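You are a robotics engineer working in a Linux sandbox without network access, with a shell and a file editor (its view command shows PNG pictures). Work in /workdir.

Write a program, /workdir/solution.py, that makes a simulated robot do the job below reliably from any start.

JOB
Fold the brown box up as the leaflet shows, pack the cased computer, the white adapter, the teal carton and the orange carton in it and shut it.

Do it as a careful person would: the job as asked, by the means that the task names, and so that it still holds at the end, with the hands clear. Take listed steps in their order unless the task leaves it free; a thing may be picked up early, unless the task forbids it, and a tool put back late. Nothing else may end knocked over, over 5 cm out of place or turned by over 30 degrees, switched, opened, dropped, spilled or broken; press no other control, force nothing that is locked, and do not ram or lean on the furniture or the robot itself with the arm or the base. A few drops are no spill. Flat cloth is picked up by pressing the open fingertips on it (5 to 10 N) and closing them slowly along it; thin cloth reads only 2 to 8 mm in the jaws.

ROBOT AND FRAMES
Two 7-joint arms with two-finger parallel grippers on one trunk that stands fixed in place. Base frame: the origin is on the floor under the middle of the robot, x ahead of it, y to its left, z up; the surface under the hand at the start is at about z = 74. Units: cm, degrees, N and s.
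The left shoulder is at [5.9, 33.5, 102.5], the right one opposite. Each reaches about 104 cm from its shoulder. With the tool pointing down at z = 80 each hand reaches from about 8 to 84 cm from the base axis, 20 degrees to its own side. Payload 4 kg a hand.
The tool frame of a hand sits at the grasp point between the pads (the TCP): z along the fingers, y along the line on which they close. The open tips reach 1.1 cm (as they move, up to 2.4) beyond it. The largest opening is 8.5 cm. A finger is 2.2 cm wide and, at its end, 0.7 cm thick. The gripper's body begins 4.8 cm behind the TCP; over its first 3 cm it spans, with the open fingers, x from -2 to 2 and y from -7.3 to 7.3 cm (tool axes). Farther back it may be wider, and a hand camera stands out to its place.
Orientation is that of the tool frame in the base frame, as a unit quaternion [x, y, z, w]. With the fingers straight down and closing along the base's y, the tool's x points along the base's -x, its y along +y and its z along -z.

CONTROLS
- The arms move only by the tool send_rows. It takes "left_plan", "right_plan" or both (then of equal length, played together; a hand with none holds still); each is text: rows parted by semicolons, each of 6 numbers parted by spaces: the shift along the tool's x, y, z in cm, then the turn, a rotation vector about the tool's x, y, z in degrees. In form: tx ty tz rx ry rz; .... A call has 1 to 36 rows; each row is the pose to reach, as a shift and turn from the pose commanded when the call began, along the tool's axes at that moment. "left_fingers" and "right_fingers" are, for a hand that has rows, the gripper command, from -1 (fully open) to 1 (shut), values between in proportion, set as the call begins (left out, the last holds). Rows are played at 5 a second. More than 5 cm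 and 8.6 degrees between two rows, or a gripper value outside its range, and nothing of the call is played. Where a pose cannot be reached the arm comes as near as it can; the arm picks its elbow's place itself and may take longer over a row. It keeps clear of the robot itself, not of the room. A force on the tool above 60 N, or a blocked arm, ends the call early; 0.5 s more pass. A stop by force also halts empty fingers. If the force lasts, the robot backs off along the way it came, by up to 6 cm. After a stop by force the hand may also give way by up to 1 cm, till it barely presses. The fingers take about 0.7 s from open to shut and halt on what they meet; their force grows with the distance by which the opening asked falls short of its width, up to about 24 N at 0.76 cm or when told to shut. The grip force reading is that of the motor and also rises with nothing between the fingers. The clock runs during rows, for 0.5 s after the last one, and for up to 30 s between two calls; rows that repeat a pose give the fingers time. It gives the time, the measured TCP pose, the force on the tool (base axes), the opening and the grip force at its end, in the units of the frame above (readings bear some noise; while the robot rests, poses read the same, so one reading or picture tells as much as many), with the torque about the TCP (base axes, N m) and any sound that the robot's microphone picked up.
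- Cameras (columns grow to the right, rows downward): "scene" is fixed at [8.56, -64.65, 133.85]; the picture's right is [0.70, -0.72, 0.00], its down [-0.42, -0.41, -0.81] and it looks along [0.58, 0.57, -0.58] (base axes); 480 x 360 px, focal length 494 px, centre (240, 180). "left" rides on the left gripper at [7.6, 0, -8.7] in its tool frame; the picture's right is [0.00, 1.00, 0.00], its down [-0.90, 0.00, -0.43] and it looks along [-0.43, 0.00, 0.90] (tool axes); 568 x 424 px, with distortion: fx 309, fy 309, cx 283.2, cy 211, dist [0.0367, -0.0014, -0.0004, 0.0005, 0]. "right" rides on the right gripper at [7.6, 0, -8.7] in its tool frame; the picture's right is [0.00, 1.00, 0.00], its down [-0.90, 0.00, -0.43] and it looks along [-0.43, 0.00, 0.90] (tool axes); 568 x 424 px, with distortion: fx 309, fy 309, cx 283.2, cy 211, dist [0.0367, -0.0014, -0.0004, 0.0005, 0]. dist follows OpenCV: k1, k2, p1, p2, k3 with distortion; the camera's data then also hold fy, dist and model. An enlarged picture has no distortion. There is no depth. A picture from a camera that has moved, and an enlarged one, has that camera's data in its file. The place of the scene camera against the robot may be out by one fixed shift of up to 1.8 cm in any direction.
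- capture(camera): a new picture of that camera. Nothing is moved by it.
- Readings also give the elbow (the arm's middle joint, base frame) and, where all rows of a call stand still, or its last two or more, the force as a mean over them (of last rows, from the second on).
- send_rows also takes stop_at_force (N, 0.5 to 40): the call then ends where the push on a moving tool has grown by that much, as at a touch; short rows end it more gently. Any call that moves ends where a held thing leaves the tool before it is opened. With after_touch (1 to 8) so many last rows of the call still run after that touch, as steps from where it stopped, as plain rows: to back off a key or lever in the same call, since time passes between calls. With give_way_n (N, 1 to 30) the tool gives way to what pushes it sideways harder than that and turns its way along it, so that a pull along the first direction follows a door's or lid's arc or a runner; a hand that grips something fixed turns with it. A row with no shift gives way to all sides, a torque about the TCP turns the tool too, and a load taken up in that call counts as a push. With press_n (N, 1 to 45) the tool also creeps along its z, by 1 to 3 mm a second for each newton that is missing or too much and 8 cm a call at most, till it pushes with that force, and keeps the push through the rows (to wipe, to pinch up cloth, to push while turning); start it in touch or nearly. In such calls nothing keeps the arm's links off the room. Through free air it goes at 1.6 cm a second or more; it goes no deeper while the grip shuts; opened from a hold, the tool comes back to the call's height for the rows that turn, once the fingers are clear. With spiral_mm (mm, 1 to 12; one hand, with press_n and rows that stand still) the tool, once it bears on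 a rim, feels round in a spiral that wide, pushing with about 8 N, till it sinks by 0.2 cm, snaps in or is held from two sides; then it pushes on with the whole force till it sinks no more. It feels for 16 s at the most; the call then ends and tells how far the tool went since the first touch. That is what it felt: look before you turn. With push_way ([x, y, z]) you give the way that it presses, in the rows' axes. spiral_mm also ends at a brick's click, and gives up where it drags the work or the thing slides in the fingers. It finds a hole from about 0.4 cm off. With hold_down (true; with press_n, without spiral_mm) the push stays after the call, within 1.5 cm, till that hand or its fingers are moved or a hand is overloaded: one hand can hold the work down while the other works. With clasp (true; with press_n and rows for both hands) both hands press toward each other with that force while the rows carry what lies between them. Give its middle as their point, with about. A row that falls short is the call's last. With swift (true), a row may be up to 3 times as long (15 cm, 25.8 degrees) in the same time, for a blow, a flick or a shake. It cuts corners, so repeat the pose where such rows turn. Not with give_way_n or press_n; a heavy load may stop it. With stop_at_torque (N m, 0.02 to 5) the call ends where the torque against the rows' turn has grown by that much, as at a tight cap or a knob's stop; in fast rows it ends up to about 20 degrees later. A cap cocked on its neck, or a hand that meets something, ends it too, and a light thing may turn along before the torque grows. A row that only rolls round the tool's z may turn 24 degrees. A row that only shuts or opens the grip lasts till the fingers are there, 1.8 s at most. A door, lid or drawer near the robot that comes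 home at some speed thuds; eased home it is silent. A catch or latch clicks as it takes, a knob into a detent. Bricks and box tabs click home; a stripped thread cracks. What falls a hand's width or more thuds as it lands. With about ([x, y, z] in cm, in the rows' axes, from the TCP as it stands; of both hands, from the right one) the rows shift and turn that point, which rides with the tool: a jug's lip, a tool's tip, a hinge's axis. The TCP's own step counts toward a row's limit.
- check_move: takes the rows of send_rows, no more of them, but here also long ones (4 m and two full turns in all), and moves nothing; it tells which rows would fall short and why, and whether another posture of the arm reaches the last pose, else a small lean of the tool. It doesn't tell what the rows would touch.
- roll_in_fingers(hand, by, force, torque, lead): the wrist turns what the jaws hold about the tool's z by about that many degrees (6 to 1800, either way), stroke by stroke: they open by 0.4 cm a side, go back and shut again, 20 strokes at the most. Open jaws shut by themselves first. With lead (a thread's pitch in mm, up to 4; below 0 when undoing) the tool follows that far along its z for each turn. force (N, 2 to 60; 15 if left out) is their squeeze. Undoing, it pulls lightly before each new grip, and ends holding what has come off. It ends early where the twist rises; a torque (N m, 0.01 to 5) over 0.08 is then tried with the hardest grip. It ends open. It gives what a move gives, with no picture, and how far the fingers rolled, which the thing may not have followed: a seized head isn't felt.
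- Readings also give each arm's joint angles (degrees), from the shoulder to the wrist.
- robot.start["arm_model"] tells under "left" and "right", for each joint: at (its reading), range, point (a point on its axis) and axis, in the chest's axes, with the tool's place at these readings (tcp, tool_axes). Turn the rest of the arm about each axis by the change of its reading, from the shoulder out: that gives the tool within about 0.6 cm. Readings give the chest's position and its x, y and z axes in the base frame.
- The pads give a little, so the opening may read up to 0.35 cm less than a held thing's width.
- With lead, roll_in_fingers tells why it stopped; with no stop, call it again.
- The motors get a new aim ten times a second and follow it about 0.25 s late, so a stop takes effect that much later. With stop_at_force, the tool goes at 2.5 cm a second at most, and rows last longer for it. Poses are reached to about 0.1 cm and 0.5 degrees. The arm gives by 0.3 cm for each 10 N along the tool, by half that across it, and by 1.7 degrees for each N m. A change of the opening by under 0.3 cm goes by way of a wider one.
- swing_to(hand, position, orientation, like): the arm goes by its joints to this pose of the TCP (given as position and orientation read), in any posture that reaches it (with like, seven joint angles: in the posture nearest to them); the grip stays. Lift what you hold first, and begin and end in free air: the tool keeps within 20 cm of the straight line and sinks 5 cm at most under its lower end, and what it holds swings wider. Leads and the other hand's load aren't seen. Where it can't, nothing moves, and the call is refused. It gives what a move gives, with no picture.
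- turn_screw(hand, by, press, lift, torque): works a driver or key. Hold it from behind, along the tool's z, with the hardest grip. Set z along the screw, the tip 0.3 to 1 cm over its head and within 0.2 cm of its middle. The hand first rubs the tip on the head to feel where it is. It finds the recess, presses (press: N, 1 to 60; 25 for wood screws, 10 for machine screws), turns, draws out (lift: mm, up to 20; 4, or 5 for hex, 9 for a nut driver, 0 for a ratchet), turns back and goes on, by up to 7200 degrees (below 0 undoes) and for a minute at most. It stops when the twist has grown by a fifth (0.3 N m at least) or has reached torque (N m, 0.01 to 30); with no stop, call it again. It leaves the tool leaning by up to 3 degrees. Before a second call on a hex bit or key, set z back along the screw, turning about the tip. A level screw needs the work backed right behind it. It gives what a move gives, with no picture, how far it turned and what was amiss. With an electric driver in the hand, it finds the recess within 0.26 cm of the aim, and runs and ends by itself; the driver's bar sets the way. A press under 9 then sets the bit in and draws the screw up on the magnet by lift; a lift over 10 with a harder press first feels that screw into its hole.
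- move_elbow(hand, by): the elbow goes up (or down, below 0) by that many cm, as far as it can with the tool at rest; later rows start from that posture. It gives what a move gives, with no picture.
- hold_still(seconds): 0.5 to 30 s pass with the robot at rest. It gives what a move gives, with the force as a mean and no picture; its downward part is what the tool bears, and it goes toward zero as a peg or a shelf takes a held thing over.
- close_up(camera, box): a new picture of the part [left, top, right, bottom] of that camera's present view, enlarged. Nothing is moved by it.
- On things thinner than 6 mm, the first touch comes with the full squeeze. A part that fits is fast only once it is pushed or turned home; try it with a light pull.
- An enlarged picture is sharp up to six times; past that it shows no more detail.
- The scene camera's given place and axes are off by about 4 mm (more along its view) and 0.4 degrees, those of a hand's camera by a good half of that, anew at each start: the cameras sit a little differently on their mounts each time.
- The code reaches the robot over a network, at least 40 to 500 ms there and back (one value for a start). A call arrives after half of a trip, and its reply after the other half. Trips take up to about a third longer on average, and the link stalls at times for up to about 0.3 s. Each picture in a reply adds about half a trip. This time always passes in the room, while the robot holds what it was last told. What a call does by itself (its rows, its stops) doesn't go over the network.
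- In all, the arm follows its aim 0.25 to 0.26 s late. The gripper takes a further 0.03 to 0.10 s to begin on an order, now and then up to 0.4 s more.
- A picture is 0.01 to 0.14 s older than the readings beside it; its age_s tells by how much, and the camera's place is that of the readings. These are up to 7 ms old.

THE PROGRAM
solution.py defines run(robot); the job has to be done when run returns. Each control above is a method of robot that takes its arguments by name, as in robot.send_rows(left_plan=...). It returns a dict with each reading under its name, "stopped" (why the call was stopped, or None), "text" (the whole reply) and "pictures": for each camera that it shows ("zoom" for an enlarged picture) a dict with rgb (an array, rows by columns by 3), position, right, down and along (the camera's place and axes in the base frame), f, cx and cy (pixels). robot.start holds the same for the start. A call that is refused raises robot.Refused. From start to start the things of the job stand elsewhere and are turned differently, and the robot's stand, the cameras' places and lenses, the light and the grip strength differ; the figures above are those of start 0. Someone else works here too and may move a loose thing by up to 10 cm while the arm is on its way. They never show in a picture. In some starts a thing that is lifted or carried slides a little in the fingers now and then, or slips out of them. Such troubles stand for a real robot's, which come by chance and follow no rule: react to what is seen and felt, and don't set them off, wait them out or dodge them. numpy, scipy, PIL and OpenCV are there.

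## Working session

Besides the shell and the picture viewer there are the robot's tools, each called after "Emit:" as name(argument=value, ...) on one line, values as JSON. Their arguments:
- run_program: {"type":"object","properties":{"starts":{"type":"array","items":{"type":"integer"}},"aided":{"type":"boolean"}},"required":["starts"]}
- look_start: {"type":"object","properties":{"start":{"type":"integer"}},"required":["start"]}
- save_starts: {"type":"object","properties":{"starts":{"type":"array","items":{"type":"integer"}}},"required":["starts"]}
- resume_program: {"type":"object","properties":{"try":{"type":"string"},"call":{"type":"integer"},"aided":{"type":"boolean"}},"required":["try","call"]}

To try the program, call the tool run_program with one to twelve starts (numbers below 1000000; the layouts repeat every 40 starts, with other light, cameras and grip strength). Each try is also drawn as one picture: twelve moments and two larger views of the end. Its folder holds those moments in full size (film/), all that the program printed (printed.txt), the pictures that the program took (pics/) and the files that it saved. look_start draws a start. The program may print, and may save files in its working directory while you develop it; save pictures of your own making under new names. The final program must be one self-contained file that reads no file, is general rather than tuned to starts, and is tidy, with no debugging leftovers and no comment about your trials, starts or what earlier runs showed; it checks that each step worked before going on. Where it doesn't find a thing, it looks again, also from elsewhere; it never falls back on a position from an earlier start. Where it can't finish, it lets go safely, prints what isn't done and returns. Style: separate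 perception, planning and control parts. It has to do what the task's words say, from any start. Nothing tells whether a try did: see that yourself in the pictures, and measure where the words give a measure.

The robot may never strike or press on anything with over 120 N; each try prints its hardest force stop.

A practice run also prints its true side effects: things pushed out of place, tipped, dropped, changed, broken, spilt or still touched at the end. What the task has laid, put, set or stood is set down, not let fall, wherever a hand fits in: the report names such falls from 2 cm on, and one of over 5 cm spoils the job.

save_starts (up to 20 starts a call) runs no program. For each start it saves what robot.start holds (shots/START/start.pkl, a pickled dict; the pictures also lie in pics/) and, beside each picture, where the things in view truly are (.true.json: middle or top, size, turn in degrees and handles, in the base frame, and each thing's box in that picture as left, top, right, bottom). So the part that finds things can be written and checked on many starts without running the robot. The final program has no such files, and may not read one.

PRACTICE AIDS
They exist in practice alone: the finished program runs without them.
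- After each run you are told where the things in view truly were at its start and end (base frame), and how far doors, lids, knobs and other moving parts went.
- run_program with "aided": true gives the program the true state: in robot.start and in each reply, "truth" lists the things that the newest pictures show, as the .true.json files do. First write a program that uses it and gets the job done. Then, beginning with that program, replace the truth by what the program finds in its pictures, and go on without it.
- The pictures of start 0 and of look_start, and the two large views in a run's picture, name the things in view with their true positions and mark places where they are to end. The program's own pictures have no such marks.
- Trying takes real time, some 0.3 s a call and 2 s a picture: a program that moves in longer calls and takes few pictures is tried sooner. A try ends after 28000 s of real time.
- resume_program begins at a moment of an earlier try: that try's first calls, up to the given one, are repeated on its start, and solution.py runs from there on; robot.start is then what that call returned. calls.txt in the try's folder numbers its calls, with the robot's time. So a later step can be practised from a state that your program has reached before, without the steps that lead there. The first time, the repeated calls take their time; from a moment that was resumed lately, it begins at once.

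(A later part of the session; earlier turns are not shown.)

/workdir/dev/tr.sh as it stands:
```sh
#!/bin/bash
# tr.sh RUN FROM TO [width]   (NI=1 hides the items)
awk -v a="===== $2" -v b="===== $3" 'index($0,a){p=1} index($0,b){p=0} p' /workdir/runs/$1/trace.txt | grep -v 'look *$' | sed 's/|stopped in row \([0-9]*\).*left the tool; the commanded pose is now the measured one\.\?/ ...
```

View /tmp/m.png

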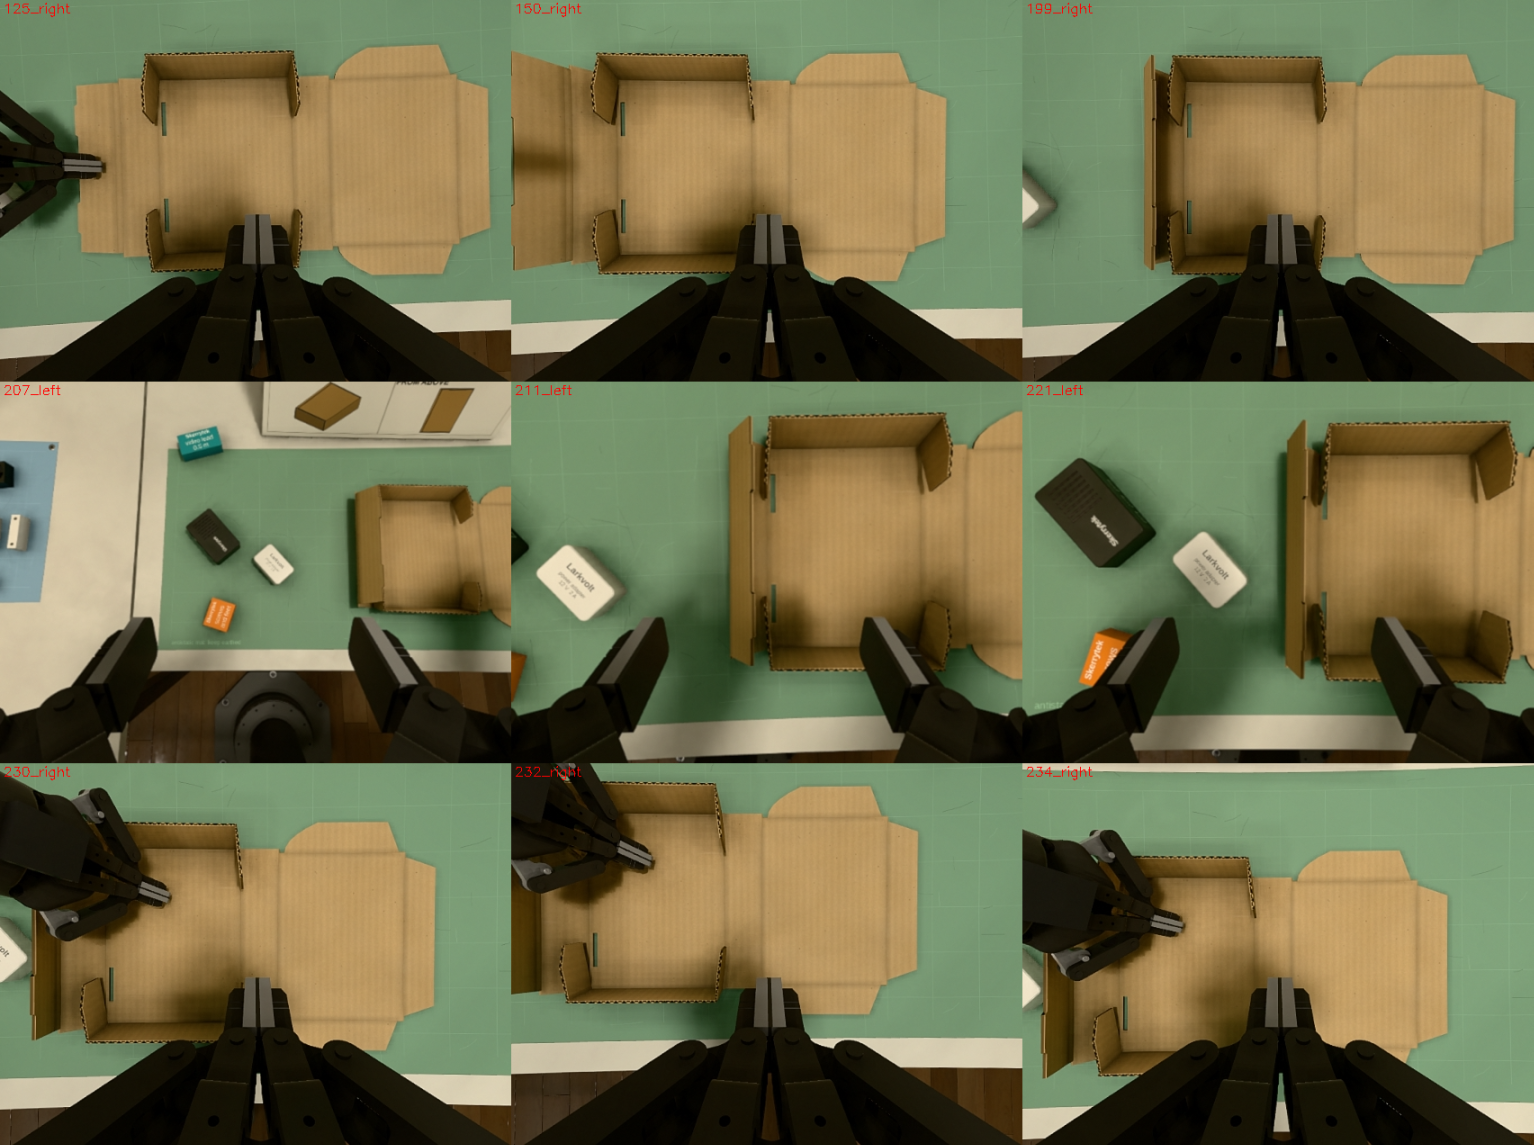

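```bash
cd /workdir; cp solution.py dev/solution_070.py; cat mk.py; cat src/z_dbg.py; python3 mk.py dev lock_front; md5sum solution.py
```

```text
"""mk.py final | mk.py dev [LAST] | mk.py resume RUN FIRST [LAST]"""
import os,sys,glob,py_compile
a=sys.argv[1:]; s=''.join(open(f).read() for f in sorted(glob.glob('/workdir/src/[a-e]_*.py')))
if a[0]!='final':
    res,first,last='','line_up','shut'
    if a[0]=='dev' and a[1:]: last=a[1]
    if a[0]=='resume':
        first=a[2]; last=a[3] if a[3:] else last
        res=[]
        for r in a[1].split(','):
            n,x=open(f'/workdir/runs/{r}/state_{first}.txt').read().split(); print(r,'call',n); res.append(x)
    s+=f'\nRESUME,FIRST,LAST={res!r},{first!r},{last!r}\nSNAP={dict(x.split(":") for x in os.environ.get("SNAP","").split())}\n'+open('/workdir/src/z_dbg.py').read()
open('/workdir/solution.py','w').write(s); py_compile.compile('/workdir/solution.py',doraise=True); exec(s,{'__name__':'x'}); print(len(s.split('\n')),'lines')


# ---------------- development only ----------------
import inspect, pickle, base64, traceback
np.set_printoptions(precision=1, suppress=True, linewidth=250)
_D = dict(n=0, T={}, seen={}, job=None, log=[])
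_AB={'right side':'RS','left side':'LS','right front ear':'RFE','left front ear':'LFE','right back ear':'RBE','left back ear':'LBE','front wall':'FW','wall top':'WT','inner wall':'IW','back wall':'BW','lid':'LID','right lid wing':'RW','left lid wing':'LW','lid flap':'LF'}
_STD=('clock','position','orientation','ft_force','torque','opening','grasp_force','joint angles','elbow','z of','axes','mean force','pressing with','stops so far')
def _log(*a):
    with open('trace.txt','a') as f: f.write(' '.join(str(x) for x in a)+'\n')
def _where():
    st=[f.function for f in inspect.stack(0)][::-1]
    st=[x for x in st[st.index('run')+1:] if x not in ('run','play','call','_call','move','_where','<listcomp>','go','w','<genexpr>','_w','_fine')]
    return '.'.join(st[-3:])
def _truebox():
    b=_D['T'].get('brown box'); return b and Frame(*b['centre'][:2],b['yaw'])
def _note(o):
    t=o.get('truth'); out=[]
    if not t: return ''
    if isinstance(t,dict): t=t.get('things',t)
    for x in t:
        n=x['name']; _D['T'][n]=x; k=_AB.get(n[10:])
        if k and abs(x['now']-_D['seen'].get(k,0))>1.9: out.append(f"{k}{x['now']:.0f}"); _D['seen'][k]=x['now']
        if n=='brown box' or n in [i.name for i in ITEMS]:
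            v=np.array([*x['centre'],x['yaw']%360/5,x.get('tilt',0)/5])
            if np.abs(v-_D['seen'].get(n,0)).max()>0.25: out.append(f"{n.split()[1 if n[0] in 'bcw' else 0][:4]}{x['centre']}{x['yaw']:.0f}t{x.get('tilt')}".replace(' ','')); _D['seen'][n]=v
    return ' '.join(out)
_call0=Rig.call
def _call(self,name,**k):
    _D['n']+=1
    try: o=_call0(self,name,**k)
    except Trouble as e: _log(_D['n'],_where(),e); raise
    ch=_note(o); B=_D['job'].box or ROOM; s=''
    if name!='capture':
        for h in HANDS:
            if h+'_plan' in k or k.get('hand')==h:
                if h in self.holding: s+=f' {h[0]}hold{self.force(h)[2]:.0f}'; continue
                s+=f" {h[0].upper()} {B.local(self.point(h))} F{np.round(self.force(h)@B.axes).astype(int)} o{self.opening(h):.2f}"
                q=np.array(o[h+'_joint angles'])
                if (np.abs(q)>np.array([75,120,110,140,165,110,165])).any() or min(q[1],q[5])<3: s+=f' Q{np.round(q).astype(int)}'
        for l in o['text'].split('\n'):
            if not any(l.split(':')[0].endswith(w) for w in _STD): s+=' |'+l[:160]
    if name!='capture' or ch: _log(_D['n'],f"t{self.reply['clock']:.0f}",_where(),' '.join(s.split()).replace('[ ','['),ch)
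    for fn,cam in SNAP.items():
        if name=='send_rows' and fn in _where(): _call(self,'capture',camera=cam)
    return o
Rig.call=_call
def _wrap(name,show):
    f0=globals()[name]
    def w(*a,**k):
        r=f0(*a,**k)
        if not(name=='fit_box' and 'follow_box' in [f.function for f in inspect.stack(0)]): _log('   ',name,show(r,*a,**k))
        return r
    globals()[name]=w
def _f2(v): return ' '.join(f'{x:.2f}' for x in v)
def _showbox(r,views,frame,shape,*a,**k):
    if r is None: return 'NONE'
    E=[card_edges(v,r,shape,3) for v in views]; t=_truebox()
    return f"{_f2(r.state)} moved {_f2(frame.offset_to(r))} n {sum(len(e.points) for e in E)}/{sum(e.expected for e in E)}"+(f" ERR {_f2(t.offset_to(r))}" if t else '')
def _showitem(r,view,item,*a,**k):
    t=_D['T'].get(item.name)
    if r.frame is None: return item.name+' none'
    return f"{item.name} {r.score:.2f} {_f2(r.frame.state)}"+(f" ERR {_f2([*(r.frame.origin[:2]-t['centre'][:2]),wrap(r.frame.yaw-t['yaw'],180)])}" if t else '')
_wrap('fit_box',_showbox); _wrap('follow_box',lambda r,v,*a:_showbox(r,[v],*a)); _wrap('find_item',_showitem); _wrap('card_share',lambda r,*a:f'{r:.2f}')
_wrap('folding_place',lambda r,mat,p:f'{r.state} {np.array(mat)}')
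_init0=Job.__init__
def _init(self,robot):
    _init0(self,robot); _D['job']=self; _log(_note(robot.start))
    if RESUME:
        d=min((pickle.loads(base64.b64decode(r)) for r in RESUME),key=lambda d:sum(np.linalg.norm(d['aim'][h][0]-self.rig.pose(h)[0]) for h in HANDS)); _D['n']=d['n']; self.mat=Mat(*d['mat']); self.box=Frame(*d['box'])
        self.shape=globals()[d['shape']]; self.places={ITEMS[i]:Frame(*v) for i,v in d['places'].items()}; self.rig.holding=set(d['holding']); self.pin=d.get('pin')
        for h in HANDS: c=self.rig.cameras[h]; c.gain,c.mount=np.float32(d['cam'][h][0]),np.array(d['cam'][h][1]); self.rig.aim[h]=tuple(np.array(x) for x in d['aim'][h])
Job.__init__=_init
STEPS=['line_up','fold_sides','fold_ears','raise_front','lock_front','fold_back','fold_wings','raise_lid','pack','shut']
def _stage(name):
    f0=getattr(Job,name)
    def _w(self):
        if not STEPS.index(FIRST)<=STEPS.index(name)<=STEPS.index(LAST): return
        if self.box:
            d=dict(n=_D['n'],mat=[float(v) for v in self.mat],box=self.box.state.tolist(),shape=[k for k,v in globals().items() if v is self.shape][0],places={ITEMS.index(i):p.state.tolist() for i,p in self.places.items()},holding=list(self.rig.holding),pin=self.pin,
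                cam={h:(c.gain.tolist(),c.mount.tolist()) for h,c in self.rig.cameras.items()},aim={h:[x.tolist() for x in self.rig.aim[h]] for h in HANDS})
            open(f'state_{name}.txt','w').write(f"{_D['n']} "+base64.b64encode(pickle.dumps(d)).decode())
        _log('=====',name,*[np.round(self.rig.reply[h+'_joint angles']).astype(int) for h in HANDS])
        try: return f0(self)
        except Trouble as e: _log('TROUBLE',e); raise
        except Exception: _log(traceback.format_exc()); raise
    setattr(Job,name,_w)
for _n in STEPS: _stage(_n)
1747 lines
246c705c7f372ee0589bc85f7e137980  solution.py
```

```bash
cd /workdir; cat src/a_base.py src/d_ctl.py
```

```text
"""Fold the brown box from its flat blank as the leaflet shows, pack four things into it and shut it.

Units are cm, degrees, N and s.  A pose is a pair (TCP position, 3 x 3 tool axes).
The box frame has its origin under the middle of the box's floor, with y toward the
lid, z up and x along the hinge of the lid (toward the robot, once the blank is lined up).
"""
import re
from collections import namedtuple
from contextlib import suppress

import cv2
import numpy as np
from scipy.optimize import least_squares
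from scipy.spatial.transform import Rotation

# ======================================================================================
# Geometry: the robot, the box and the things to pack
# ======================================================================================

X, Y, UP = np.eye(3)
TABLE = 74.0
HANDS = ('left', 'right')
SHOULDER = {'left': np.array([5.9, 33.5, 102.5]), 'right': np.array([5.9, -33.5, 102.5])}
POSTURE = {'left': [-8, 21, -27, 90, 10, 71, -21], 'right': [-6, 34, -43, 82, 23, 73, -39]}
REACH = 70.3                         # from the shoulder to the wrist, with some bend left
WRIST = np.array([0, 0, -31.07])     # this and the next two are in the tool frame
CAMERA = np.array([7.6, 0, -8.7])
TIP = np.array([0, 0, 2.33])         # the end of the shut fingers
OPEN = 8.5

CARD = 0.27                          # thickness of the card
HALF_X, HALF_Y = 9.65, 7.4           # from the middle of the floor to its creases
WALL = 4.11                          # height of the walls, crease to crease
LID, LID_HALF_X = 13.8, 9.2
WING, FLAP = 3.25, 3.27

# Colours are ranges of (light, red, blue); see `shades`.
BLACK = ((0.0, 0.25), (-0.18, 0.1), (-0.45, 0.08))
GREY = ((0.0, 0.75), (-0.06, 0.08), (-0.25, 0.04))
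WHITE = ((0.6, 3.0), (-0.035, 0.05), (-0.04, 0.03))
TEAL = ((0.2, 1.5), (-0.5, -0.11), (-0.02, 0.1))
ORANGE = ((0.7, 1.6), (0.1, 0.5), (-0.4, -0.055))
DARK_ORANGE = ((0.2, 0.75), (0.135, 0.6), (-0.5, -0.06))
BROWN = ((0.55, 1.6), (0.04, 0.115), (-0.13, -0.045))
GREEN = ((0.3, 1.4), (-0.13, -0.055), (-0.085, -0.02))

# spot: the thing's place in the box; across: the size that is gripped when it goes in;
# heading: where the hand's camera then points.
Item = namedtuple('Item', 'name size spot across heading colours')
ITEMS = (
    Item('cased computer', (8.4, 5.4, 2.7), (-3.6, 2.1), 1, 180, (BLACK, GREY)),
    Item('white adapter', (6.2, 4.0, 2.5), (4.7, 2.9), 1, 180, (WHITE,)),
    Item('teal carton', (7.4, 3.8, 2.4), (4.1, -2.7), 1, 180, (TEAL,)),
    Item('orange carton', (4.6, 4.0, 2.2), (-4.0, -3.2), 0, -90, (ORANGE, DARK_ORANGE)),
)


class Trouble(Exception):
    """A step did not work."""


def sind(angle):
    return np.sin(np.radians(angle))


def cosd(angle):
    return np.cos(np.radians(angle))


def wrap(angle, period=360):
    return (angle + period / 2) % period - period / 2


def bearing(vector):
    return np.degrees(np.arctan2(vector[1], vector[0]))


def level(heading):
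    return np.array([cosd(heading), sind(heading), 0.0])


def turn(axis, angle):
    return Rotation.from_rotvec(np.asarray(axis, float) * np.radians(angle)).as_matrix()


def tilt(lean, toward):
    """The turn that leans a hand's wrist over by `lean`, toward a heading."""
    return turn(np.cross(UP, level(toward)), lean)


def hand_axes(heading, lean=0, toward=0):
    """Tool axes with the fingers down and the camera on the side `heading`, then leaned."""
    x = level(heading)
    return tilt(lean, toward) @ np.stack([x, np.cross(x, UP), -UP], 1)


def blend(a, b, share):
    step = Rotation.from_matrix(a[1].T @ b[1]).as_rotvec() * share
    return a[0] + (b[0] - a[0]) * share, a[1] @ Rotation.from_rotvec(step).as_matrix()


def raised(pose, height):
    return pose[0] + UP * height, pose[1]


class Frame:
    """An upright frame that lies on the table."""

    def __init__(self, x, y, yaw):
        self.state = np.array([x, y, yaw], float)
        self.origin = np.array([x, y, TABLE])
        self.yaw = yaw
        self.axes = turn(UP, yaw)

    def world(self, points):
        return self.origin + np.asarray(points, float) @ self.axes.T

    def local(self, points):
        return (np.asarray(points, float) - self.origin) @ self.axes

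    def pose(self, point, axes, part=TIP):
        """The pose that has the tool's point `part` at `point`; all given in this frame."""
        axes = self.axes @ axes
        return self.world(point) - axes @ part, axes

    def offset_to(self, other):
        step = other.state - self.state
        return np.array([step[0], step[1], wrap(step[2])])

    def moved(self, step):
        return Frame(*(self.state + step))


def slab(outline, low=0.0, high=CARD):
    """The corners of a convex solid with upright sides."""
    return np.array([(x, y, z) for z in (low, high) for x, y in outline], float)


def block(half_x, y0, y1, low=0.0, high=CARD):
    return slab([(-half_x, y0), (half_x, y0), (half_x, y1), (-half_x, y1)], low, high)


def both_sides(solid):
    return [solid, solid * (-1, 1, 1)]


def cuboid(size):
    return block(size[0] / 2, -size[1] / 2, size[1] / 2, 0, size[2])


SIDES = (both_sides(slab([(9.65, -7.1), (13.77, -7.1), (13.77, 7.06), (9.65, 7.06)]))
         + both_sides(slab([(9.95, -7.1), (13.6, -7.1), (13.6, -10.4), (12.6, -12.45), (9.95, -12.45)]))
         + both_sides(slab([(9.95, 7.06), (13.55, 7.06), (13.55, 9.95), (12.6, 11.9), (9.95, 11.9)])))
FRONT = ([block(9.8, -11.51, -7.4), slab([(9.35, -11.51), (9.15, -16.2), (-9.15, -16.2), (-9.35, -11.51)])]
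         + both_sides(slab([(3.6, -16.2), (7.1, -16.2), (7.1, -16.5), (3.6, -16.5)])))
BACK = [block(9.8, 7.4, 11.51), block(9.3, 11.51, 25.31)]
WINGS = both_sides(slab([(9.3, 12.0), (10.4, 12.65), (11.5, 13.8), (12.2, 15.0), (12.5, 15.8),
                         (12.5, 23.4), (9.3, 24.62)]))
LID_FLAP = [slab([(8.7, 25.31), (7.57, 28.58), (-7.57, 28.58), (-8.7, 25.31)])]
FLOOR = [block(9.65, -7.4, 7.4)]
TRAY = [block(9.8, -7.55, 7.3, 0, 4.25)]

# What the box looks like at each stage: `solids` have edges in known places, while
# `unsure` are spaces somewhere within which sprung-back flaps may stand.
Shape = namedtuple('Shape', 'solids unsure')
LOOSE_SIDES = both_sides(slab([(5, -12.6), (12, -12.6), (12, 12), (5, 12)], 0, 4.3))
LOOSE_EARS = [block(9.8, 5, 9, 0, 4.3)]
LOOSE_WINGS = both_sides(slab([(8, 12), (10.5, 12), (10.5, 24.7), (8, 24.7)], 0, 3.5))
LOOSE_FLAP = [block(8.7, 25.3, 28.2, 0, 3.3)]
FLAT = Shape(FLOOR + SIDES + FRONT + BACK + WINGS + LID_FLAP, [])
SIDES_UP = Shape(FLOOR + FRONT + BACK + WINGS + LID_FLAP, LOOSE_SIDES)
FRONT_UP = Shape(BACK + WINGS + LID_FLAP, [block(11, -16.5, 9, 0, 4.3), block(9.8, -15, -5, 0, 9)])
TRAY_MADE = Shape(TRAY + BACK + WINGS + LID_FLAP, LOOSE_EARS)
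FLAP_UP = Shape(TRAY + BACK + WINGS, LOOSE_EARS + LOOSE_FLAP)
ONE_WING_UP = Shape(TRAY + BACK + WINGS[:1], LOOSE_EARS + LOOSE_FLAP + LOOSE_WINGS[1:])
WINGS_UP = Shape(TRAY + BACK, LOOSE_EARS + LOOSE_FLAP + LOOSE_WINGS)
LID_UP = Shape(TRAY, [block(10.3, 5, 27, 0, 9)])
SHUT = Shape([block(9.8, -7.55, 7.55, 0, 4.3)], [])


# ======================================================================================
# Control
# ======================================================================================

class Slipped(Trouble):
    """What a hand held has left its fingers."""


class FellShort(Trouble):
    """An arm could not get to a pose."""


class Rig:
    """Moves the hands through poses given in the room, and reads them."""

    def __init__(self, robot):
        self.robot = robot
        self.reply = robot.start
        self.aim = {hand: self.pose(hand) for hand in HANDS}
        self.cameras = {hand: Camera() for hand in HANDS}
        self.holding = set()         # hands that have to keep up their push through other moves

    def call(self, name, **arguments):
        try:
            reply = getattr(self.robot, name)(**arguments)
        except self.robot.Refused as refusal:
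            raise Trouble(f'{name} was refused: {refusal}') from refusal
        if 'left_position' in reply:
            self.reply = reply
        return reply

    def pose(self, hand):
        return (np.array(self.reply[hand + '_position'], float),
                Rotation.from_quat(self.reply[hand + '_orientation']).as_matrix())

    def point(self, hand, part=TIP):
        position, axes = self.pose(hand)
        return position + axes @ part

    def force(self, hand):
        return np.array(self.reply.get(hand + '_mean force', self.reply[hand + '_ft_force']), float)

    def opening(self, hand):
        return float(np.clip(self.reply[hand + '_opening'], 0, OPEN))

    def trim(self, hand):
        """Count further moves from where the free hand really is, which takes out its standing error."""
        self.aim[hand] = self.pose(hand)

    def look(self, hand):
        return View(self.call('capture', camera=hand)['pictures'][hand], self.cameras[hand])

    def swing(self, hand, pose):
        self.call('swing_to', hand=hand, position=pose[0].tolist(), like=POSTURE[hand],
                  orientation=Rotation.from_matrix(pose[1]).as_quat().tolist())
        self.trim(hand)

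    def unwind(self, hand):
        """High over the table: if the arm has turned its elbow or wrist over, swing it back."""
        joints = self.reply[hand + '_joint angles']
        if abs(joints[0]) > 80 or abs(joints[2]) > 120 or min(joints[1], joints[5]) < -5:
            with suppress(Trouble):
                self.swing(hand, self.aim[hand])

    def rows(self, paths, step):
        """Each hand's path, cut into equally many steps that are short enough to be played."""
        paths = {hand: [within_reach(hand, pose) for pose in path] for hand, path in paths.items()}
        rows = {hand: [self.aim[hand]] for hand in paths}
        for index in range(max(map(len, paths.values()))):
            legs = {hand: (rows[hand][-1], path[min(index, len(path) - 1)]) for hand, path in paths.items()}
            count = max(max(np.linalg.norm(b[0] - a[0]) / step,
                            np.degrees(Rotation.from_matrix(a[1].T @ b[1]).magnitude()) / 8.3)
                        for a, b in legs.values())
            count = max(1, int(np.ceil(count)))
            for hand, (a, b) in legs.items():
                rows[hand] += [blend(a, b, (i + 1) / count) for i in range(count)]
        return [dict(zip(rows, row)) for row in zip(*rows.values())][1:]

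    def plan_text(self, hand, rows):
        position, axes = self.aim[hand]
        steps = [np.r_[(row[hand][0] - position) @ axes,
                       np.degrees(Rotation.from_matrix(axes.T @ row[hand][1]).as_rotvec())] for row in rows]
        return '; '.join(' '.join(f'{value:.3f}' for value in step) for step in steps)

    def play(self, paths, openings=None, step=4.5, touch=None, carrying=False):
        """Run the paths of one or both hands. False if a touch of `touch` newtons ended them."""
        paths = {**{hand: [self.aim[hand]] for hand in self.holding}, **paths}
        rows = self.rows(paths, step)
        for row in rows:
            if gap_between(*[hand_balls(row.get(hand, self.aim[hand]), self.opening(hand)) for hand in HANDS]) < -1:
                raise Trouble('the hands would meet')
        options = {hand + '_fingers': 1 - 2 * opening / OPEN for hand, opening in (openings or {}).items()}
        if touch:
            options['stop_at_force'] = touch
        for _ in range(12):
            plans = {hand + '_plan': self.plan_text(hand, rows[:36]) for hand in paths}
            reply = self.call('send_rows', **plans, **options)
            why = reply['stopped'] or ('out of reach' if 'out of reach' in reply['text'] else None)
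            if why is None:
                self.aim.update(rows[:36][-1])
                rows = rows[36:]
                if not rows:
                    return True
                continue
            for hand in paths:
                self.trim(hand)
            if touch and 'as was asked' in why:
                return False
            row = min(int(re.search(r'row (\d+)|$', reply['text']).group(1) or 1), len(rows))
            if why == 'out of reach':
                if max(np.linalg.norm(rows[row - 1][hand][0] - self.aim[hand][0]) for hand in paths) > 1:
                    raise FellShort('an arm fell short of a pose')
                if row == len(rows):
                    return True
            elif 'left the tool' not in why:
                raise Trouble(f'a move ended early: {why}')
            elif carrying:
                raise Slipped('a thing slipped out of the fingers')
            else:                    # card that slides off a pad is taken for a lost thing; the move goes on
                row = max(0, row - 2)
            rows = self.rows({hand: [later[hand] for later in rows[row:]] for hand in paths}, step)
        raise Trouble('a move was stopped again and again')

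    def move(self, hand, path, opening=None, rest=0, **options):
        """Move one hand along a pose or a list of them, then keep the last for `rest` seconds."""
        path = path if isinstance(path, list) else [path]
        openings = None if opening is None else {hand: opening}
        return self.play({hand: path + path[-1:] * round(rest * 5)}, openings, **options)

    def approach(self, hand, path, opening=None):
        """Move to a pose just short of contact, and come to rest there exactly."""
        self.move(hand, path, opening, rest=0.4)
        self.trim(hand)

    def grip(self, hand, opening):
        self.move(hand, self.aim[hand], opening, rest=0.4)
        return self.opening(hand)

    def press(self, hand, pose, force):
        """Hold something down with the shut fingertips, which touch it at `pose`."""
        self.approach(hand, [raised(pose, height) for height in (5, 3, 1.6, 1.2)], 0)
        self.move(hand, [raised(pose, height) for height in (0.6, 0.2, -0.1, -0.3, -0.5)], rest=0.4)
        for wanted in (0.65 * force, force, force, force, force):
            felt = self.force(hand)
            if felt[2] > 0.9 * force and np.hypot(*felt[:2]) < 4:
                break
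            position, axes = self.aim[hand]
            give = np.clip((felt - UP * wanted) / (16, 16, 22), -0.9, 0.9)
            self.move(hand, (position + give, axes), rest=0.4)
        self.holding.add(hand)
        if self.force(hand)[2] < 0.6 * force:
            raise Trouble('there is nothing under the fingers to hold down')

    def lift(self, hand, height):
        """Take off any push, then raise the fingertips straight up to this height over the table."""
        self.holding.discard(hand)
        here = self.pose(hand)
        rise = max(0.7, TABLE + height - self.point(hand)[2])
        self.move(hand, [blend(self.aim[hand], here, 0.5), here, raised(here, 0.7), raised(here, rise)], rest=0.2)
        self.trim(hand)
```

Emit:
run_program(starts=[106], aided=true)

```text
start 106: the program ran to its end; ended at 376 s after 176 calls; force stops 0; side effects: none; picture: runs/071_start106/film.png
truly, at the start (base frame, cm): brown box middle [62.5, -21.0, 74.1], turned -180.0 degrees; cased computer middle [57.5, 14.0, 75.3], turned 41.0 degrees; brown box inside top [62.5, -21.1, 74.3], turned -180.0 degrees; white adapter middle [52.6, 3.7, 75.2], turned -139.0 degrees; teal carton middle [75.1, 16.8, 75.2], turned -74.0 degrees; orange carton middle [44.2, 12.7, 75.1], turned -18.0 degrees; brown box right side middle [50.8, -21.0, 74.1], turned to 0.0 degrees (shut 90.0, open 0.0); brown box right back ear middle [50.8, -30.4, 74.1], turned to 0.0 degrees (shut 90.0, open 0.0); brown box right front ear middle [50.8, -11.4, 74.1], turned to 0.0 degrees (shut 90.0, open 0.0); brown box back wall middle [62.5, -30.5, 74.1], turned to -0.0 degrees (shut 90.0, open 0.0); brown box right lid wing middle [51.8, -39.7, 74.1], turned to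 0.0 degrees (shut 90.0, open 0.0); brown box inner wall middle [62.4, -6.8, 74.1], turned to 0.0 degrees (shut 90.0, open 0.0); brown box front wall middle [62.5, -11.5, 74.1], turned to -0.0 degrees (shut 90.0, open 0.0); brown box wall top middle [62.4, -9.1, 74.1], turned to -0.0 degrees (shut 90.0, open 0.0); brown box lid middle [62.6, -39.4, 74.1], turned to 0.0 degrees (shut 90.0, open 0.0); brown box left side middle [74.2, -20.9, 74.1], turned to 0.0 degrees (shut 90.0, open 0.0)
truly, at the end (base frame, cm): brown box middle [55.1, -20.8, 74.2], turned 179.0 degrees; cased computer middle [57.5, 14.0, 75.3], turned 41.0 degrees; brown box inside top [55.1, -21.0, 74.3], turned 179.0 degrees; white adapter middle [52.6, 3.7, 75.2], turned -139.0 degrees; teal carton middle [75.1, 16.8, 75.2], turned -74.0 degrees; orange carton middle [44.2, 12.7, 75.1], turned -18.0 degrees; brown box wall top middle [55.3, -13.7, 78.3], turned to 81.4 degrees (shut 90.0, open 0.0); brown box inner wall middle [55.3, -14.1, 76.3], turned to 97.5 degrees (shut 90.0, open 0.0); brown box front wall middle [55.3, -13.4, 76.2], turned to 89.3 degrees (shut 90.0, open 0.0); brown box right front ear middle [48.2, -13.6, 76.2], turned to 89.5 degrees (shut 90.0, open 0.0); brown box left front ear middle [62.4, -13.9, 76.3], turned to 89.5 degrees (shut 90.0, open 0.0); brown box right back ear middle [47.6, -28.0, 76.2], turned to 83.9 degrees (shut 90.0, open 0.0); brown box right side middle [45.5, -20.6, 76.2], turned to 89.2 degrees (shut 90.0, open 0.0); brown box left side middle [64.8, -21.0, 76.2], turned to 88.5 degrees (shut 90.0, open 0.0); brown box back wall middle [54.9, -30.3, 74.2], turned to -0.2 degrees (shut 90.0, open 0.0); brown box left back ear middle [62.3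, -28.3, 76.3], turned to 83.8 degrees (shut 90.0, open 0.0)
truly, parts that move: brown box right side turns from 90 (shut) to 0 (open) degrees: 0 at the start, 0 to 134.7 on the way, 89.2 at the end; brown box right back ear turns from 90 (shut) to 0 (open) degrees: 0 at the start, -1 to 149.3 on the way, 83.9 at the end; brown box right front ear turns from 90 (shut) to 0 (open) degrees: 0 at the start, -1 to 154.1 on the way, 89.5 at the end; brown box back wall turns from 90 (shut) to 0 (open) degrees: -0 at the start, -0.8 to 0.3 on the way, -0.2 at the end; brown box right lid wing turns from 90 (shut) to 0 (open) degrees: 0 at the start, 0 to 0.4 on the way, 0.4 at the end; brown box inner wall turns from 90 (shut) to 0 (open) degrees: 0 at the start, -0.5 to 108.5 on the way, 97.5 at the end; brown box front wall turns from 90 (shut) to 0 (open) degrees: -0 at the start, -0 to 91.6 on the way, 89.3 at the end; brown box wall top turns from 90 (shut) to 0 (open) degrees: -0 at the start, -0.2 to 98 on the way, 81.4 at the end
The box is folded, packed and shut.
```

```bash
cd /workdir; NI=1 dev/tr.sh 071_start106 raise_front zzz 200; diff <(cut -d' ' -f1,4 runs/070_start106/calls.txt) <(cut -d' ' -f1,4 runs/071_start106/calls.txt) | head; paste runs/070_start106/calls.txt runs/071_start106/calls.txt | sed -n '1,8p;95,176p' | awk '{print $1,$2,$4,"|",$6,$8}' | tr '\n' ';'
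```

```text
===== raise_front [   8   51  -28   84  -14   35 -103] [ 24  12   7 121  18  24 -36]
102 raise_front R [0.1 2.0 9.9] F[-1 0 0] o0.01 
103 raise_front.press.approach R [0.0 2.1 1.9] F[0 0 0] o0.01 
104 raise_front.press R [-0.1 2.0 0.9] F[2 1 10] o0.01 
105 raise_front.press R [-0.1 2.0 0.9] F[0 0 12] o0.01 
106 raise_front.press R [-0.1 2.0 0.8] F[3 1 24] o0.01 
107 raise_front L [0.0 -12.7 6.0 ] F[0 0 0] o8.50 rhold23 
108 raise_front.catch.approach L [0.0 -12.9 0.4] F[0 0 0] o8.50 rhold24 
109 raise_front.catch L [-0.0 -12.4 -0.9] F[0 -1 2] o8.50 rhold24 
110 raise_front.catch L [0.0 -12.3 -0.9] F[0 0 3] o8.50 rhold24 
111 raise_front.catch L [-0.0 -11.9 -0.9] F[2 -10 5] o8.50 rhold24 
112 raise_front.catch L [-0.1 -11.9 -0.9] F[2 -11 5] o8.50 rhold24 
113 raise_front.catch L [-0.0 -8.8 3.4] F[0 -1 0] o8.50 rhold24 WT14
114 raise_front L [-0.1 -12.8 3.3] F[-1 0 0] o8.50 rhold24 
115 raise_front.approach L [0.0 -12.7 2.8] F[0 0 0] o8.50 rhold24 
116 raise_front L [-0.2 -7.7 1.4] F[2 -5 2] o8.50 rhold24 FW8 WT39 IW12
117 raise_front L [-0.2 -3.4 4.4] F[0 -4 2] o8.50 rhold24 IW2 WT18 FW87
118 raise_front L [-0.0 -12.1 10.8] F[1 0 1] o8.50 rhold25 FW46
119 raise_front.lift R [-0.2 2.1 8.0 ] F[0 0 -1] o0.01 
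===== lock_front [  6  53 -44  77  15  44 -40] [ -7  41   1  96 -40  53 -56]
120 measure.view_box R [4.2 9.0 17.8] F[0 0 0] o0.01 
    follow_box 55.05 -20.92 178.79 moved 0.08 -0.20 -0.16 n 124/146 ERR -0.05 -0.32 -0.21
122 clamp_side.approach R [10.1 -0.4 7.0 ] F[0 0 0] o3.44 
123 clamp_side R [9.7 -0.6 1.2] F[-1 0 1] o3.44 
124 clamp_side.grip R [9.7 -0.6 1.3] F[0 0 0] o0.29 RS90
125 crease_front.approach L [1.8 -15.9 4.9] F[0 0 0] o0.00 rhold-0 
126 crease_front L [2.1 -8.3 6.2] F[1 -1 0] o0.00 rhold-0 WT21 FW85 RFE89
127 crease_front L [2.0 -6.4 5.6] F[2 -5 7] o0.00 rhold0 box[55.1,-21.1]178t0 IW9 WT41 FW92 RFE111 LFE97
128 crease_front L [2.0 -6.1 5.2] F[1 -3 10] o0.00 rhold-0 WT53 LFE101
129 crease_front L [2.0 -6.0 5.] F[1 -1 13] o0.00 rhold-0 WT60
130 crease_front L [2.0 -6.1 4.6] F[0 1 12] o0.00 rhold-0 WT79 FW89 RFE90 LFE98 LS86
131 crease_front L [2.0 -6.2 4.6] F[0 1 12] o0.00 rhold0 WT84
132 crease_front L [2.1 -13.1 6.7] F[-1 0 0] o0.00 rhold0 box[55.0,-20.7,74.2]179t0 IW2 WT44 RFE87 FW52 LFE87
133 roll_front.approach L [2.0 -12.6 6.8] F[0 0 0] o0.00 rhold-0 
134 roll_front L [2.0 -6.7 7.1] F[0 -1 -1] o0.00 rhold0 WT49 FW76 LS80
135 roll_front L [2.1 -5.0 6.6] F[0 -1 2] o0.00 rhold-1 WT58 FW85 RFE89 LFE91
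136 roll_front L [2.0 -4.2 5.7] F[1 -1 4] o0.00 rhold-0 IW10 WT64 FW89 LFE98 LS82
137 roll_front L [2.0 -4.2 4.8] F[1 1 4] o0.00 rhold-0 WT82 FW88 LFE96 LS87
138 roll_front L [2.1 -4.2 3.7] F[1 0 6] o0.00 rhold0 IW13 WT97 LFE93 LS91
139 roll_front L [2.0 -4.3 2.9] F[2 1 10] o0.00 rhold0 IW30
140 roll_front L [2.2 -12.3 10.5] F[1 0 0] o0.00 rhold1 IW13 RFE87 WT55 FW52 LFE87
141 pinch_front.approach L [1.1 -13.2 4.0 ] F[0 0 -1] o4.48 rhold-0 
142 pinch_front L [0.8 -6.0 3.9] F[-1 -3 -1] o4.53 rhold0 WT62 FW85 RFE89 LFE95 LS80
143 pinch_front L [0.8 -5.5 3.3] F[0 -2 1] o4.53 rhold1 WT71 IW18 FW91 LFE103 LS85
144 pinch_front L [0.9 -5.7 2.6] F[-1 -3 2] o4.09 rhold0 WT88 IW21 LFE93 LS89
145 pinch_front L [0.8 -5.8 2.2] F[0 -4 8] o3.40 rhold-0 WT97 IW27
146 pinch_front L [0.8 -6.1 1.4] F[0 1 0] o3.31 rhold1 |LEFT3 IW44 LFE90
147 pinch_front L [0.7 -6.1 0.9] F[1 0 1] o4.03 rhold3 |LEFT2 IW63 FW83 WT69
148 pinch_front L [0.9 -6.1 0.8] F[2 -3 0] o3.70 rhold2 box[55.1,-21.1,74.4]178t1 IW90 WT47
149 pinch_front L [0.9 -6.3 0.8] F[0 0 -2] o2.59 rhold1 |LEFT2 IW88 FW88 WT67
150 pinch_front L [0.9 -6.5 0.5] F[-2 -2 1] o2.31 rhold-0 box[55.0,-20.8,74.2]179t0 WT71
151 pinch_front L [0.8 -6.8 0.5] F[-1 -2 0] o1.55 rhold0 |LEFT2 IW97 WT74
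152 pinch_front L [1.0 -6.8 0.6] F[-2 -2 -1] o1.68 rhold-0 IW93 WT76
153 pinch_front L [1.0 -7.1 0.6] F[-1 -1 0] o1.29 rhold1 IW105 WT70
154 pinch_front L [1.0 -7.1 0.6] F[-3 1 -1] o1.36 rhold9 box[55.1,-20.7,74.6]179t3
155 pinch_front L [1.0 -7.1 0.6] F[-2 0 0] o1.36 rhold9 
156 pinch_front L [1.0 -7.1 0.7] F[-1 -3 1] o0.93 rhold2 box[55.1,-20.9,74.3]179t1 IW108 FW90
157 pinch_front.grip L [1.0 -7.1 0.7] F[-1 -2 1] o1.01 rhold2 IW103 WT76
158 pinch_front.grip L [1.0 -7.1 0.7] F[0 -1 0] o1.29 rhold2 
159 pinch_front.grip L [1.0 -7.1 0.7] F[0 0 0] o1.60 rhold2 IW101
160 pinch_front.grip L [1.0 -7.1 0.7] F[0 0 0] o2.98 rhold2 
161 pinch_front.grip L [1.0 -7.1 0.7] F[0 0 0] o5.49 rhold2 
162 pinch_front.lift L [0.9 -7.1 9.1] F[0 1 0] o5.49 rhold3 
163 grip R [9.6 -0.5 1.3] F[0 0 0] o3.04 
164 lift R [9.7 -0.5 7.9] F[0 0 0] o3.04 
165 front_stands L [0.1 -24.1 13.9] F[0 1 0] o5.49 
166 front_stands.measure.view_box R [4.2 2.9 17.8] F[0 0 0] o0.00 
    follow_box 55.05 -21.08 178.74 moved -0.00 -0.15 -0.05 n 141/143 ERR -0.05 -0.28 -0.26
168 front_stands.park R [4.0 10.0 21.9] F[0 0 0] o0.00 
    card_share 0.00
169 seat_front.approach L [0.1 -6.9 5.4] F[0 0 -1] o0.00 
170 seat_front L [-0.0 -6.9 4.5] F[1 0 4] o0.00 |heard: click, click WT81 IW98
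171 seat_front L [-0.0 -6.9 4.5] F[3 0 9] o0.00 
172 seat_front L [0.0 -7.0 9.] F[0 0 0] o0.00 
173 let_go.release.grip R [4.1 10.0 21.8] F[0 0 0] o1.46 
174 let_go.release.grip L [-0.0 -7.0 9.] F[0 0 0] o1.46 
175 let_go.<lambda>.lift R [4.1 10.0 22.5] F[0 0 0] o1.46 
176 let_go.<lambda>.lift L [-0.0 -6.9 20.2] F[-1 0 0] o1.46 
25,26c25,26
< 25 capture
< 26 capture
---
> 25 send_rows
> 26 send_rows
29,31c29,31
< 29 send_rows
< 30 capture
< 31 send_rows
1 10.3 swing_to | 10.4 swing_to;2 20.2 swing_to | 20.2 swing_to;3 21.3 send_rows | 21.4 send_rows;4 21.4 capture | 21.4 capture;5 21.4 capture | 21.5 capture;6 23.4 send_rows | 23.6 send_rows;7 23.4 capture | 23.7 capture;8 29.7 send_rows | 29.9 send_rows;95 228.1 send_rows | 220.0 send_rows;96 231.4 send_rows | 227.6 send_rows;97 231.5 capture | 228.7 send_rows;98 233.3 send_rows | 232.5 send_rows;99 236.6 send_rows | 235.8 send_rows;100 238.4 send_rows | 235.9 capture;101 240.3 send_rows | 237.8 send_rows;102 241.5 send_rows | 240.9 send_rows;103 242.6 send_rows | 242.7 send_rows;104 245.7 send_rows | 244.6 send_rows;105 247.8 send_rows | 245.8 send_rows;106 249.5 send_rows | 246.9 send_rows;107 250.7 send_rows | 249.9 send_rows;108 252.2 send_rows | 251.2 send_rows;109 253.4 send_rows | 253.0 send_rows;110 254.5 send_rows | 254.1 send_rows;111 256.8 send_rows | 255.7 send_rows;112 257.9 send_rows | 256.8 send_rows;113 259.6 send_rows | 259.1 send_rows;114 263.8 send_rows | 260.8 send_rows;115 270.0 send_rows | 262.6 send_rows;116 271.4 send_rows | 266.7 send_rows;117 273.2 send_rows | 272.9 send_rows;118 276.8 send_rows | 274.4 send_rows;119 276.8 capture | 276.1 send_rows;120 281.2 send_rows | 279.7 send_rows;121 282.4 send_rows | 279.8 capture;122 283.9 send_rows | 284.2 send_rows;123 287.2 send_rows | 285.4 send_rows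;124 289.8 send_rows | 286.9 send_rows;125 292.3 send_rows | 290.2 send_rows;126 294.4 send_rows | 292.8 send_rows;127 296.2 send_rows | 295.3 send_rows;128 298.9 send_rows | 297.5 send_rows;129 300.9 send_rows | 299.2 send_rows;130 303.1 send_rows | 301.0 send_rows;131 305.0 send_rows | 303.8 send_rows;132 306.6 send_rows | 305.7 send_rows;133 307.9 send_rows | 307.9 send_rows;134 309.0 send_rows | 309.8 send_rows;135 310.3 send_rows | 311.4 send_rows;136 313.4 send_rows | 312.7 send_rows;137 315.9 send_rows | 313.9 send_rows;138 318.2 send_rows | 315.0 send_rows;139 320.4 send_rows | 318.2 send_rows;140 321.7 send_rows | 319.9 send_rows;141 322.9 send_rows | 321.5 send_rows;142 324.4 send_rows | 323.6 send_rows;143 326.1 send_rows | 324.8 send_rows;144 327.6 send_rows | 326.4 send_rows;145 329.1 send_rows | 327.6 send_rows;146 330.0 send_rows | 328.9 send_rows;147 331.0 send_rows | 330.0 send_rows;148 331.9 send_rows | 331.5 send_rows;149 332.9 send_rows | 332.8 send_rows;150 334.6 send_rows | 334.3 send_rows;151 337.6 send_rows | 335.3 send_rows;152 345.1 send_rows | 336.8 send_rows;153 351.1 send_rows | 338.3 send_rows;154 357.0 send_rows | 339.2 send_rows;155 362.9 send_rows | 341.0 send_rows;156 364.3 send_rows | 343.9 send_rows;157 366.2 send_rows | 345.1 send_rows;158 367.7 send_rows | 346.2 send_rows;159 369.5 send_rows | 347.4 send_rows;160 371.1 send_rows | 348.7 send_rows;161 374.6 send_rows | 350.3 send_rows;162 374.7 capture | 352.2 send_rows;163 376.8 send_rows | 353.7 send_rows;164 379.5 send_rows | 355.5 send_rows;165 380.6 send_rows | 357.2 send_rows;166 381.8 send_rows | 360.8 send_rows;167 383.4 send_rows | 360.8 capture;168 386.9 send_rows | 362.6 send_rows;169 389.2 send_rows | 365.3 send_rows;170 389.3 capture | 366.4 send_rows;171 395.7 send_rows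 | 367.6 send_rows;172 399.7 send_rows | 369.3 send_rows;173 399.8 capture | 370.6 send_rows;174 402.7 send_rows | 372.7 send_rows;175 404.7 send_rows | 374.3 send_rows;176 406.2 send_rows | 376.2 send_rows;
```

```bash
cd /workdir; cat > solution.py <<'EOF'
import numpy as np
from scipy.spatial.transform import Rotation
def run(robot):
    s=robot.start
    print(s['text'][:900])
    r=robot.capture(camera='scene')
    T={x['name']:x for x in r['truth']} if not isinstance(r['truth'],dict) else {x['name']:x for x in r['truth']['things']}
    r2=robot.capture(camera='left')
    t2=r2['truth']; t2=t2['things'] if isinstance(t2,dict) else t2
    T.update({x['name']:x for x in t2})
    b=T['brown box']; print(b['centre'],b['yaw'],b.get('tilt'))
    print({k[10:]:v['now'] for k,v in T.items() if 'now' in v})
    R=Rotation.from_euler('z',b['yaw'],degrees=True).as_matrix()
    for h in ('left','right'):
        A=Rotation.from_quat(s[h+'_orientation']).as_matrix()
        p=np.array(s[h+'_position'])+A@[0,0,2.33]
        print(h,np.round((p-[*b['centre'][:2],74])@R,2),np.round(np.array(s[h+'_ft_force'])@R,1),s[h+'_opening'])
    robot.close_up(camera='scene',box=[100,130,340,310])
EOF
cp solution.py dev/probe.py
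```

```text
(no output)
```

Emit:
resume_program(try="runs/070_start106", call=144, aided=true)

```text
start 106: the program ran to its end; ended at 328 s after 3 calls; force stops 0; side effects: kit box front is still touched; kit box inner is still touched; kit box right side is still touched; picture: runs/072_start106/film.png
truly, at the start (base frame, cm): brown box middle [62.5, -21.0, 74.1], turned -180.0 degrees; cased computer middle [57.5, 14.0, 75.3], turned 41.0 degrees; brown box inside top [62.5, -21.1, 74.3], turned -180.0 degrees; white adapter middle [52.6, 3.7, 75.2], turned -139.0 degrees; teal carton middle [75.1, 16.8, 75.2], turned -74.0 degrees; orange carton middle [44.2, 12.7, 75.1], turned -18.0 degrees; brown box right side middle [50.8, -21.0, 74.1], turned to 0.0 degrees (shut 90.0, open 0.0); brown box right back ear middle [50.8, -30.4, 74.1], turned to 0.0 degrees (shut 90.0, open 0.0); brown box right front ear middle [50.8, -11.4, 74.1], turned to 0.0 degrees (shut 90.0, open 0.0); brown box back wall middle [62.5, -30.5, 74.1], turned to -0.0 degrees (shut 90.0, open 0.0); brown box right lid wing middle [51.8, -39.7, 74.1], turned to 0.0 degrees (shut 90.0, open 0.0); brown box inner wall middle [62.4, -6.8, 74.1], turned to 0.0 degrees (shut 90.0, open 0.0); brown box front wall middle [62.5, -11.5, 74.1], turned to -0.0 degrees (shut 90.0, open 0.0); brown box wall top middle [62.4, -9.1, 74.1], turned to -0.0 degrees (shut 90.0, open 0.0); brown box lid middle [62.6, -39.4, 74.1], turned to 0.0 degrees (shut 90.0, open 0.0); brown box left side middle [74.2, -20.9, 74.1], turned to 0.0 degrees (shut 90.0, open 0.0)
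truly, at the end (base frame, cm): brown box middle [55.1, -20.7, 74.2], turned 178.0 degrees; cased computer middle [57.5, 14.0, 75.3], turned 41.0 degrees; brown box inside top [55.1, -20.9, 74.3], turned 178.0 degrees; white adapter middle [52.6, 3.7, 75.2], turned -139.0 degrees; orange carton middle [44.2, 12.7, 75.1], turned -18.0 degrees; brown box inner wall middle [55.3, -15.3, 76.6], turned to 44.7 degrees (shut 90.0, open 0.0); brown box right side middle [45.4, -20.4, 76.3], turned to 90.0 degrees (shut 90.0, open 0.0); brown box wall top middle [55.3, -13.7, 78.2], turned to 97.2 degrees (shut 90.0, open 0.0); brown box front wall middle [55.3, -13.3, 76.2], turned to 90.4 degrees (shut 90.0, open 0.0); brown box right front ear middle [48.2, -13.4, 76.2], turned to 89.8 degrees (shut 90.0, open 0.0); brown box right back ear middle [47.5, -27.8, 76.3], turned to 84.0 degrees (shut 90.0, open 0.0); brown box left side middle [64.7, -21.1, 76.2], turned to 90.2 degrees (shut 90.0, open 0.0); brown box back wall middle [54.8, -30.2, 74.2], turned to -0.3 degrees (shut 90.0, open 0.0); brown box left back ear middle [62.1, -28.3, 76.2], turned to 83.9 degrees (shut 90.0, open 0.0); brown box right lid wing middle [43.7, -39.1, 74.2], turned to 0.1 degrees (shut 90.0, open 0.0); brown box lid middle [54.4, -39.2, 74.2], turned to -0.0 degrees (shut 90.0, open 0.0)
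truly, parts that move: brown box right side turns from 90 (shut) to 0 (open) degrees: 0 at the start, 0 to 134.6 on the way, 90 at the end; brown box right back ear turns from 90 (shut) to 0 (open) degrees: 0 at the start, -0.8 to 149.5 on the way, 84 at the end; brown box right front ear turns from 90 (shut) to 0 (open) degrees: 0 at the start, -0.9 to 151.3 on the way, 89.8 at the end; brown box back wall turns from 90 (shut) to 0 (open) degrees: -0 at the start, -0.6 to 0.1 on the way, -0.3 at the end; brown box right lid wing turns from 90 (shut) to 0 (open) degrees: 0 at the start, 0 to 0.1 on the way, 0.1 at the end; brown box inner wall turns from 90 (shut) to 0 (open) degrees: 0 at the start, -1 to 44.7 on the way, 44.7 at the end; brown box front wall turns from 90 (shut) to 0 (open) degrees: -0 at the start, -0 to 91.8 on the way, 90.4 at the end; brown box wall top turns from 90 (shut) to 0 (open) degrees: -0 at the start, -0.2 to 98.6 on the way, 97.2 at the end
clock: 327.6
left_position: [54.37, -14.8, 77.39]
left_orientation: [1.0, -0.016, -0.001, 0.0]
left_ft_force: [-0.5, 1.0, 0.8]
left_wrist_torque: [-0.03, -0.03, -0.02]
left_opening: 3.33
left_grasp_force: 2.5
left_joint angles: [37.8, 68.3, -22.1, 43.3, 21.6, 71.3, -51.7]
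left_elbow: [37.29, 9.8, 117.85]
right_position: [45.42, -21.06, 77.44]
right_orientation: [-0.679, 0.702, 0.149, 0.153]
right_ft_force: [-0.1, 0.0, 0.0]
right_wrist_torque: [-0.02, 0.02, -0.02]
right_opening: 0.28
right_grasp_force: 30.0
right_joint angles: [-4.0, 40.3, -3.2, 117.5, -47.9, 31.3, -47.0]
right_elbow: [33.22, -35.31, 134.76]
left joints allow a turn about the tool's z of: [240.0, -140.0]
right joints allow a turn about the tool's z of: [150.0, -330.0]
chest position: [-0.01, -0.03, 102.47]
chest axes: [[1.0, 0.0, 0.0], [0.0, 1.0, 0.0], [0.0, 0.0, 1.0]]
stopped in row 3 (left hand): the held thing left the
[55.1, -20.7, 74.2] 178.0 0
{'inner wall': 44.7, 'right side': 90.0, 'wall top': 97.3, 'front wall': 90.4, 'right front ear': 89.8, 'right back ear': 84.0, 'left front ear': 90.2, 'left side': 90.3, 'back wall': -0.3, 'left back ear': 83.9}
left [ 0.94 -5.87  1.06] [ 0.5 -1.   0.8] 3.33
right [ 9.67 -0.27  1.32] [0.1 0.  0. ] 0.28
```

```bash
cd /workdir; md5sum solution.py dev/probe.py; sed -i "s/print(s\['text'\]\[:900\])/print([l for l in s['text'].split('\\\\n') if 'stop' in l or 'heard' in l or 'grasp' in l])/" solution.py; grep -n "print" solution.py; cp solution.py dev/probe.py; ls runs/072_start106/pics
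```

```text
3975dbdd3db53e5b390ece77aa6ca2b4  solution.py
3975dbdd3db53e5b390ece77aa6ca2b4  dev/probe.py
5:    print([l for l in s['text'].split('\n') if 'stop' in l or 'heard' in l or 'grasp' in l])
11:    b=T['brown box']; print(b['centre'],b['yaw'],b.get('tilt'))
12:    print({k[10:]:v['now'] for k,v in T.items() if 'now' in v})
17:        print(h,np.round((p-[*b['centre'][:2],74])@R,2),np.round(np.array(s[h+'_ft_force'])@R,1),s[h+'_opening'])
180_scene.json
180_scene.png
181_left.json
181_left.png
182_zoom.json
182_zoom.png
```

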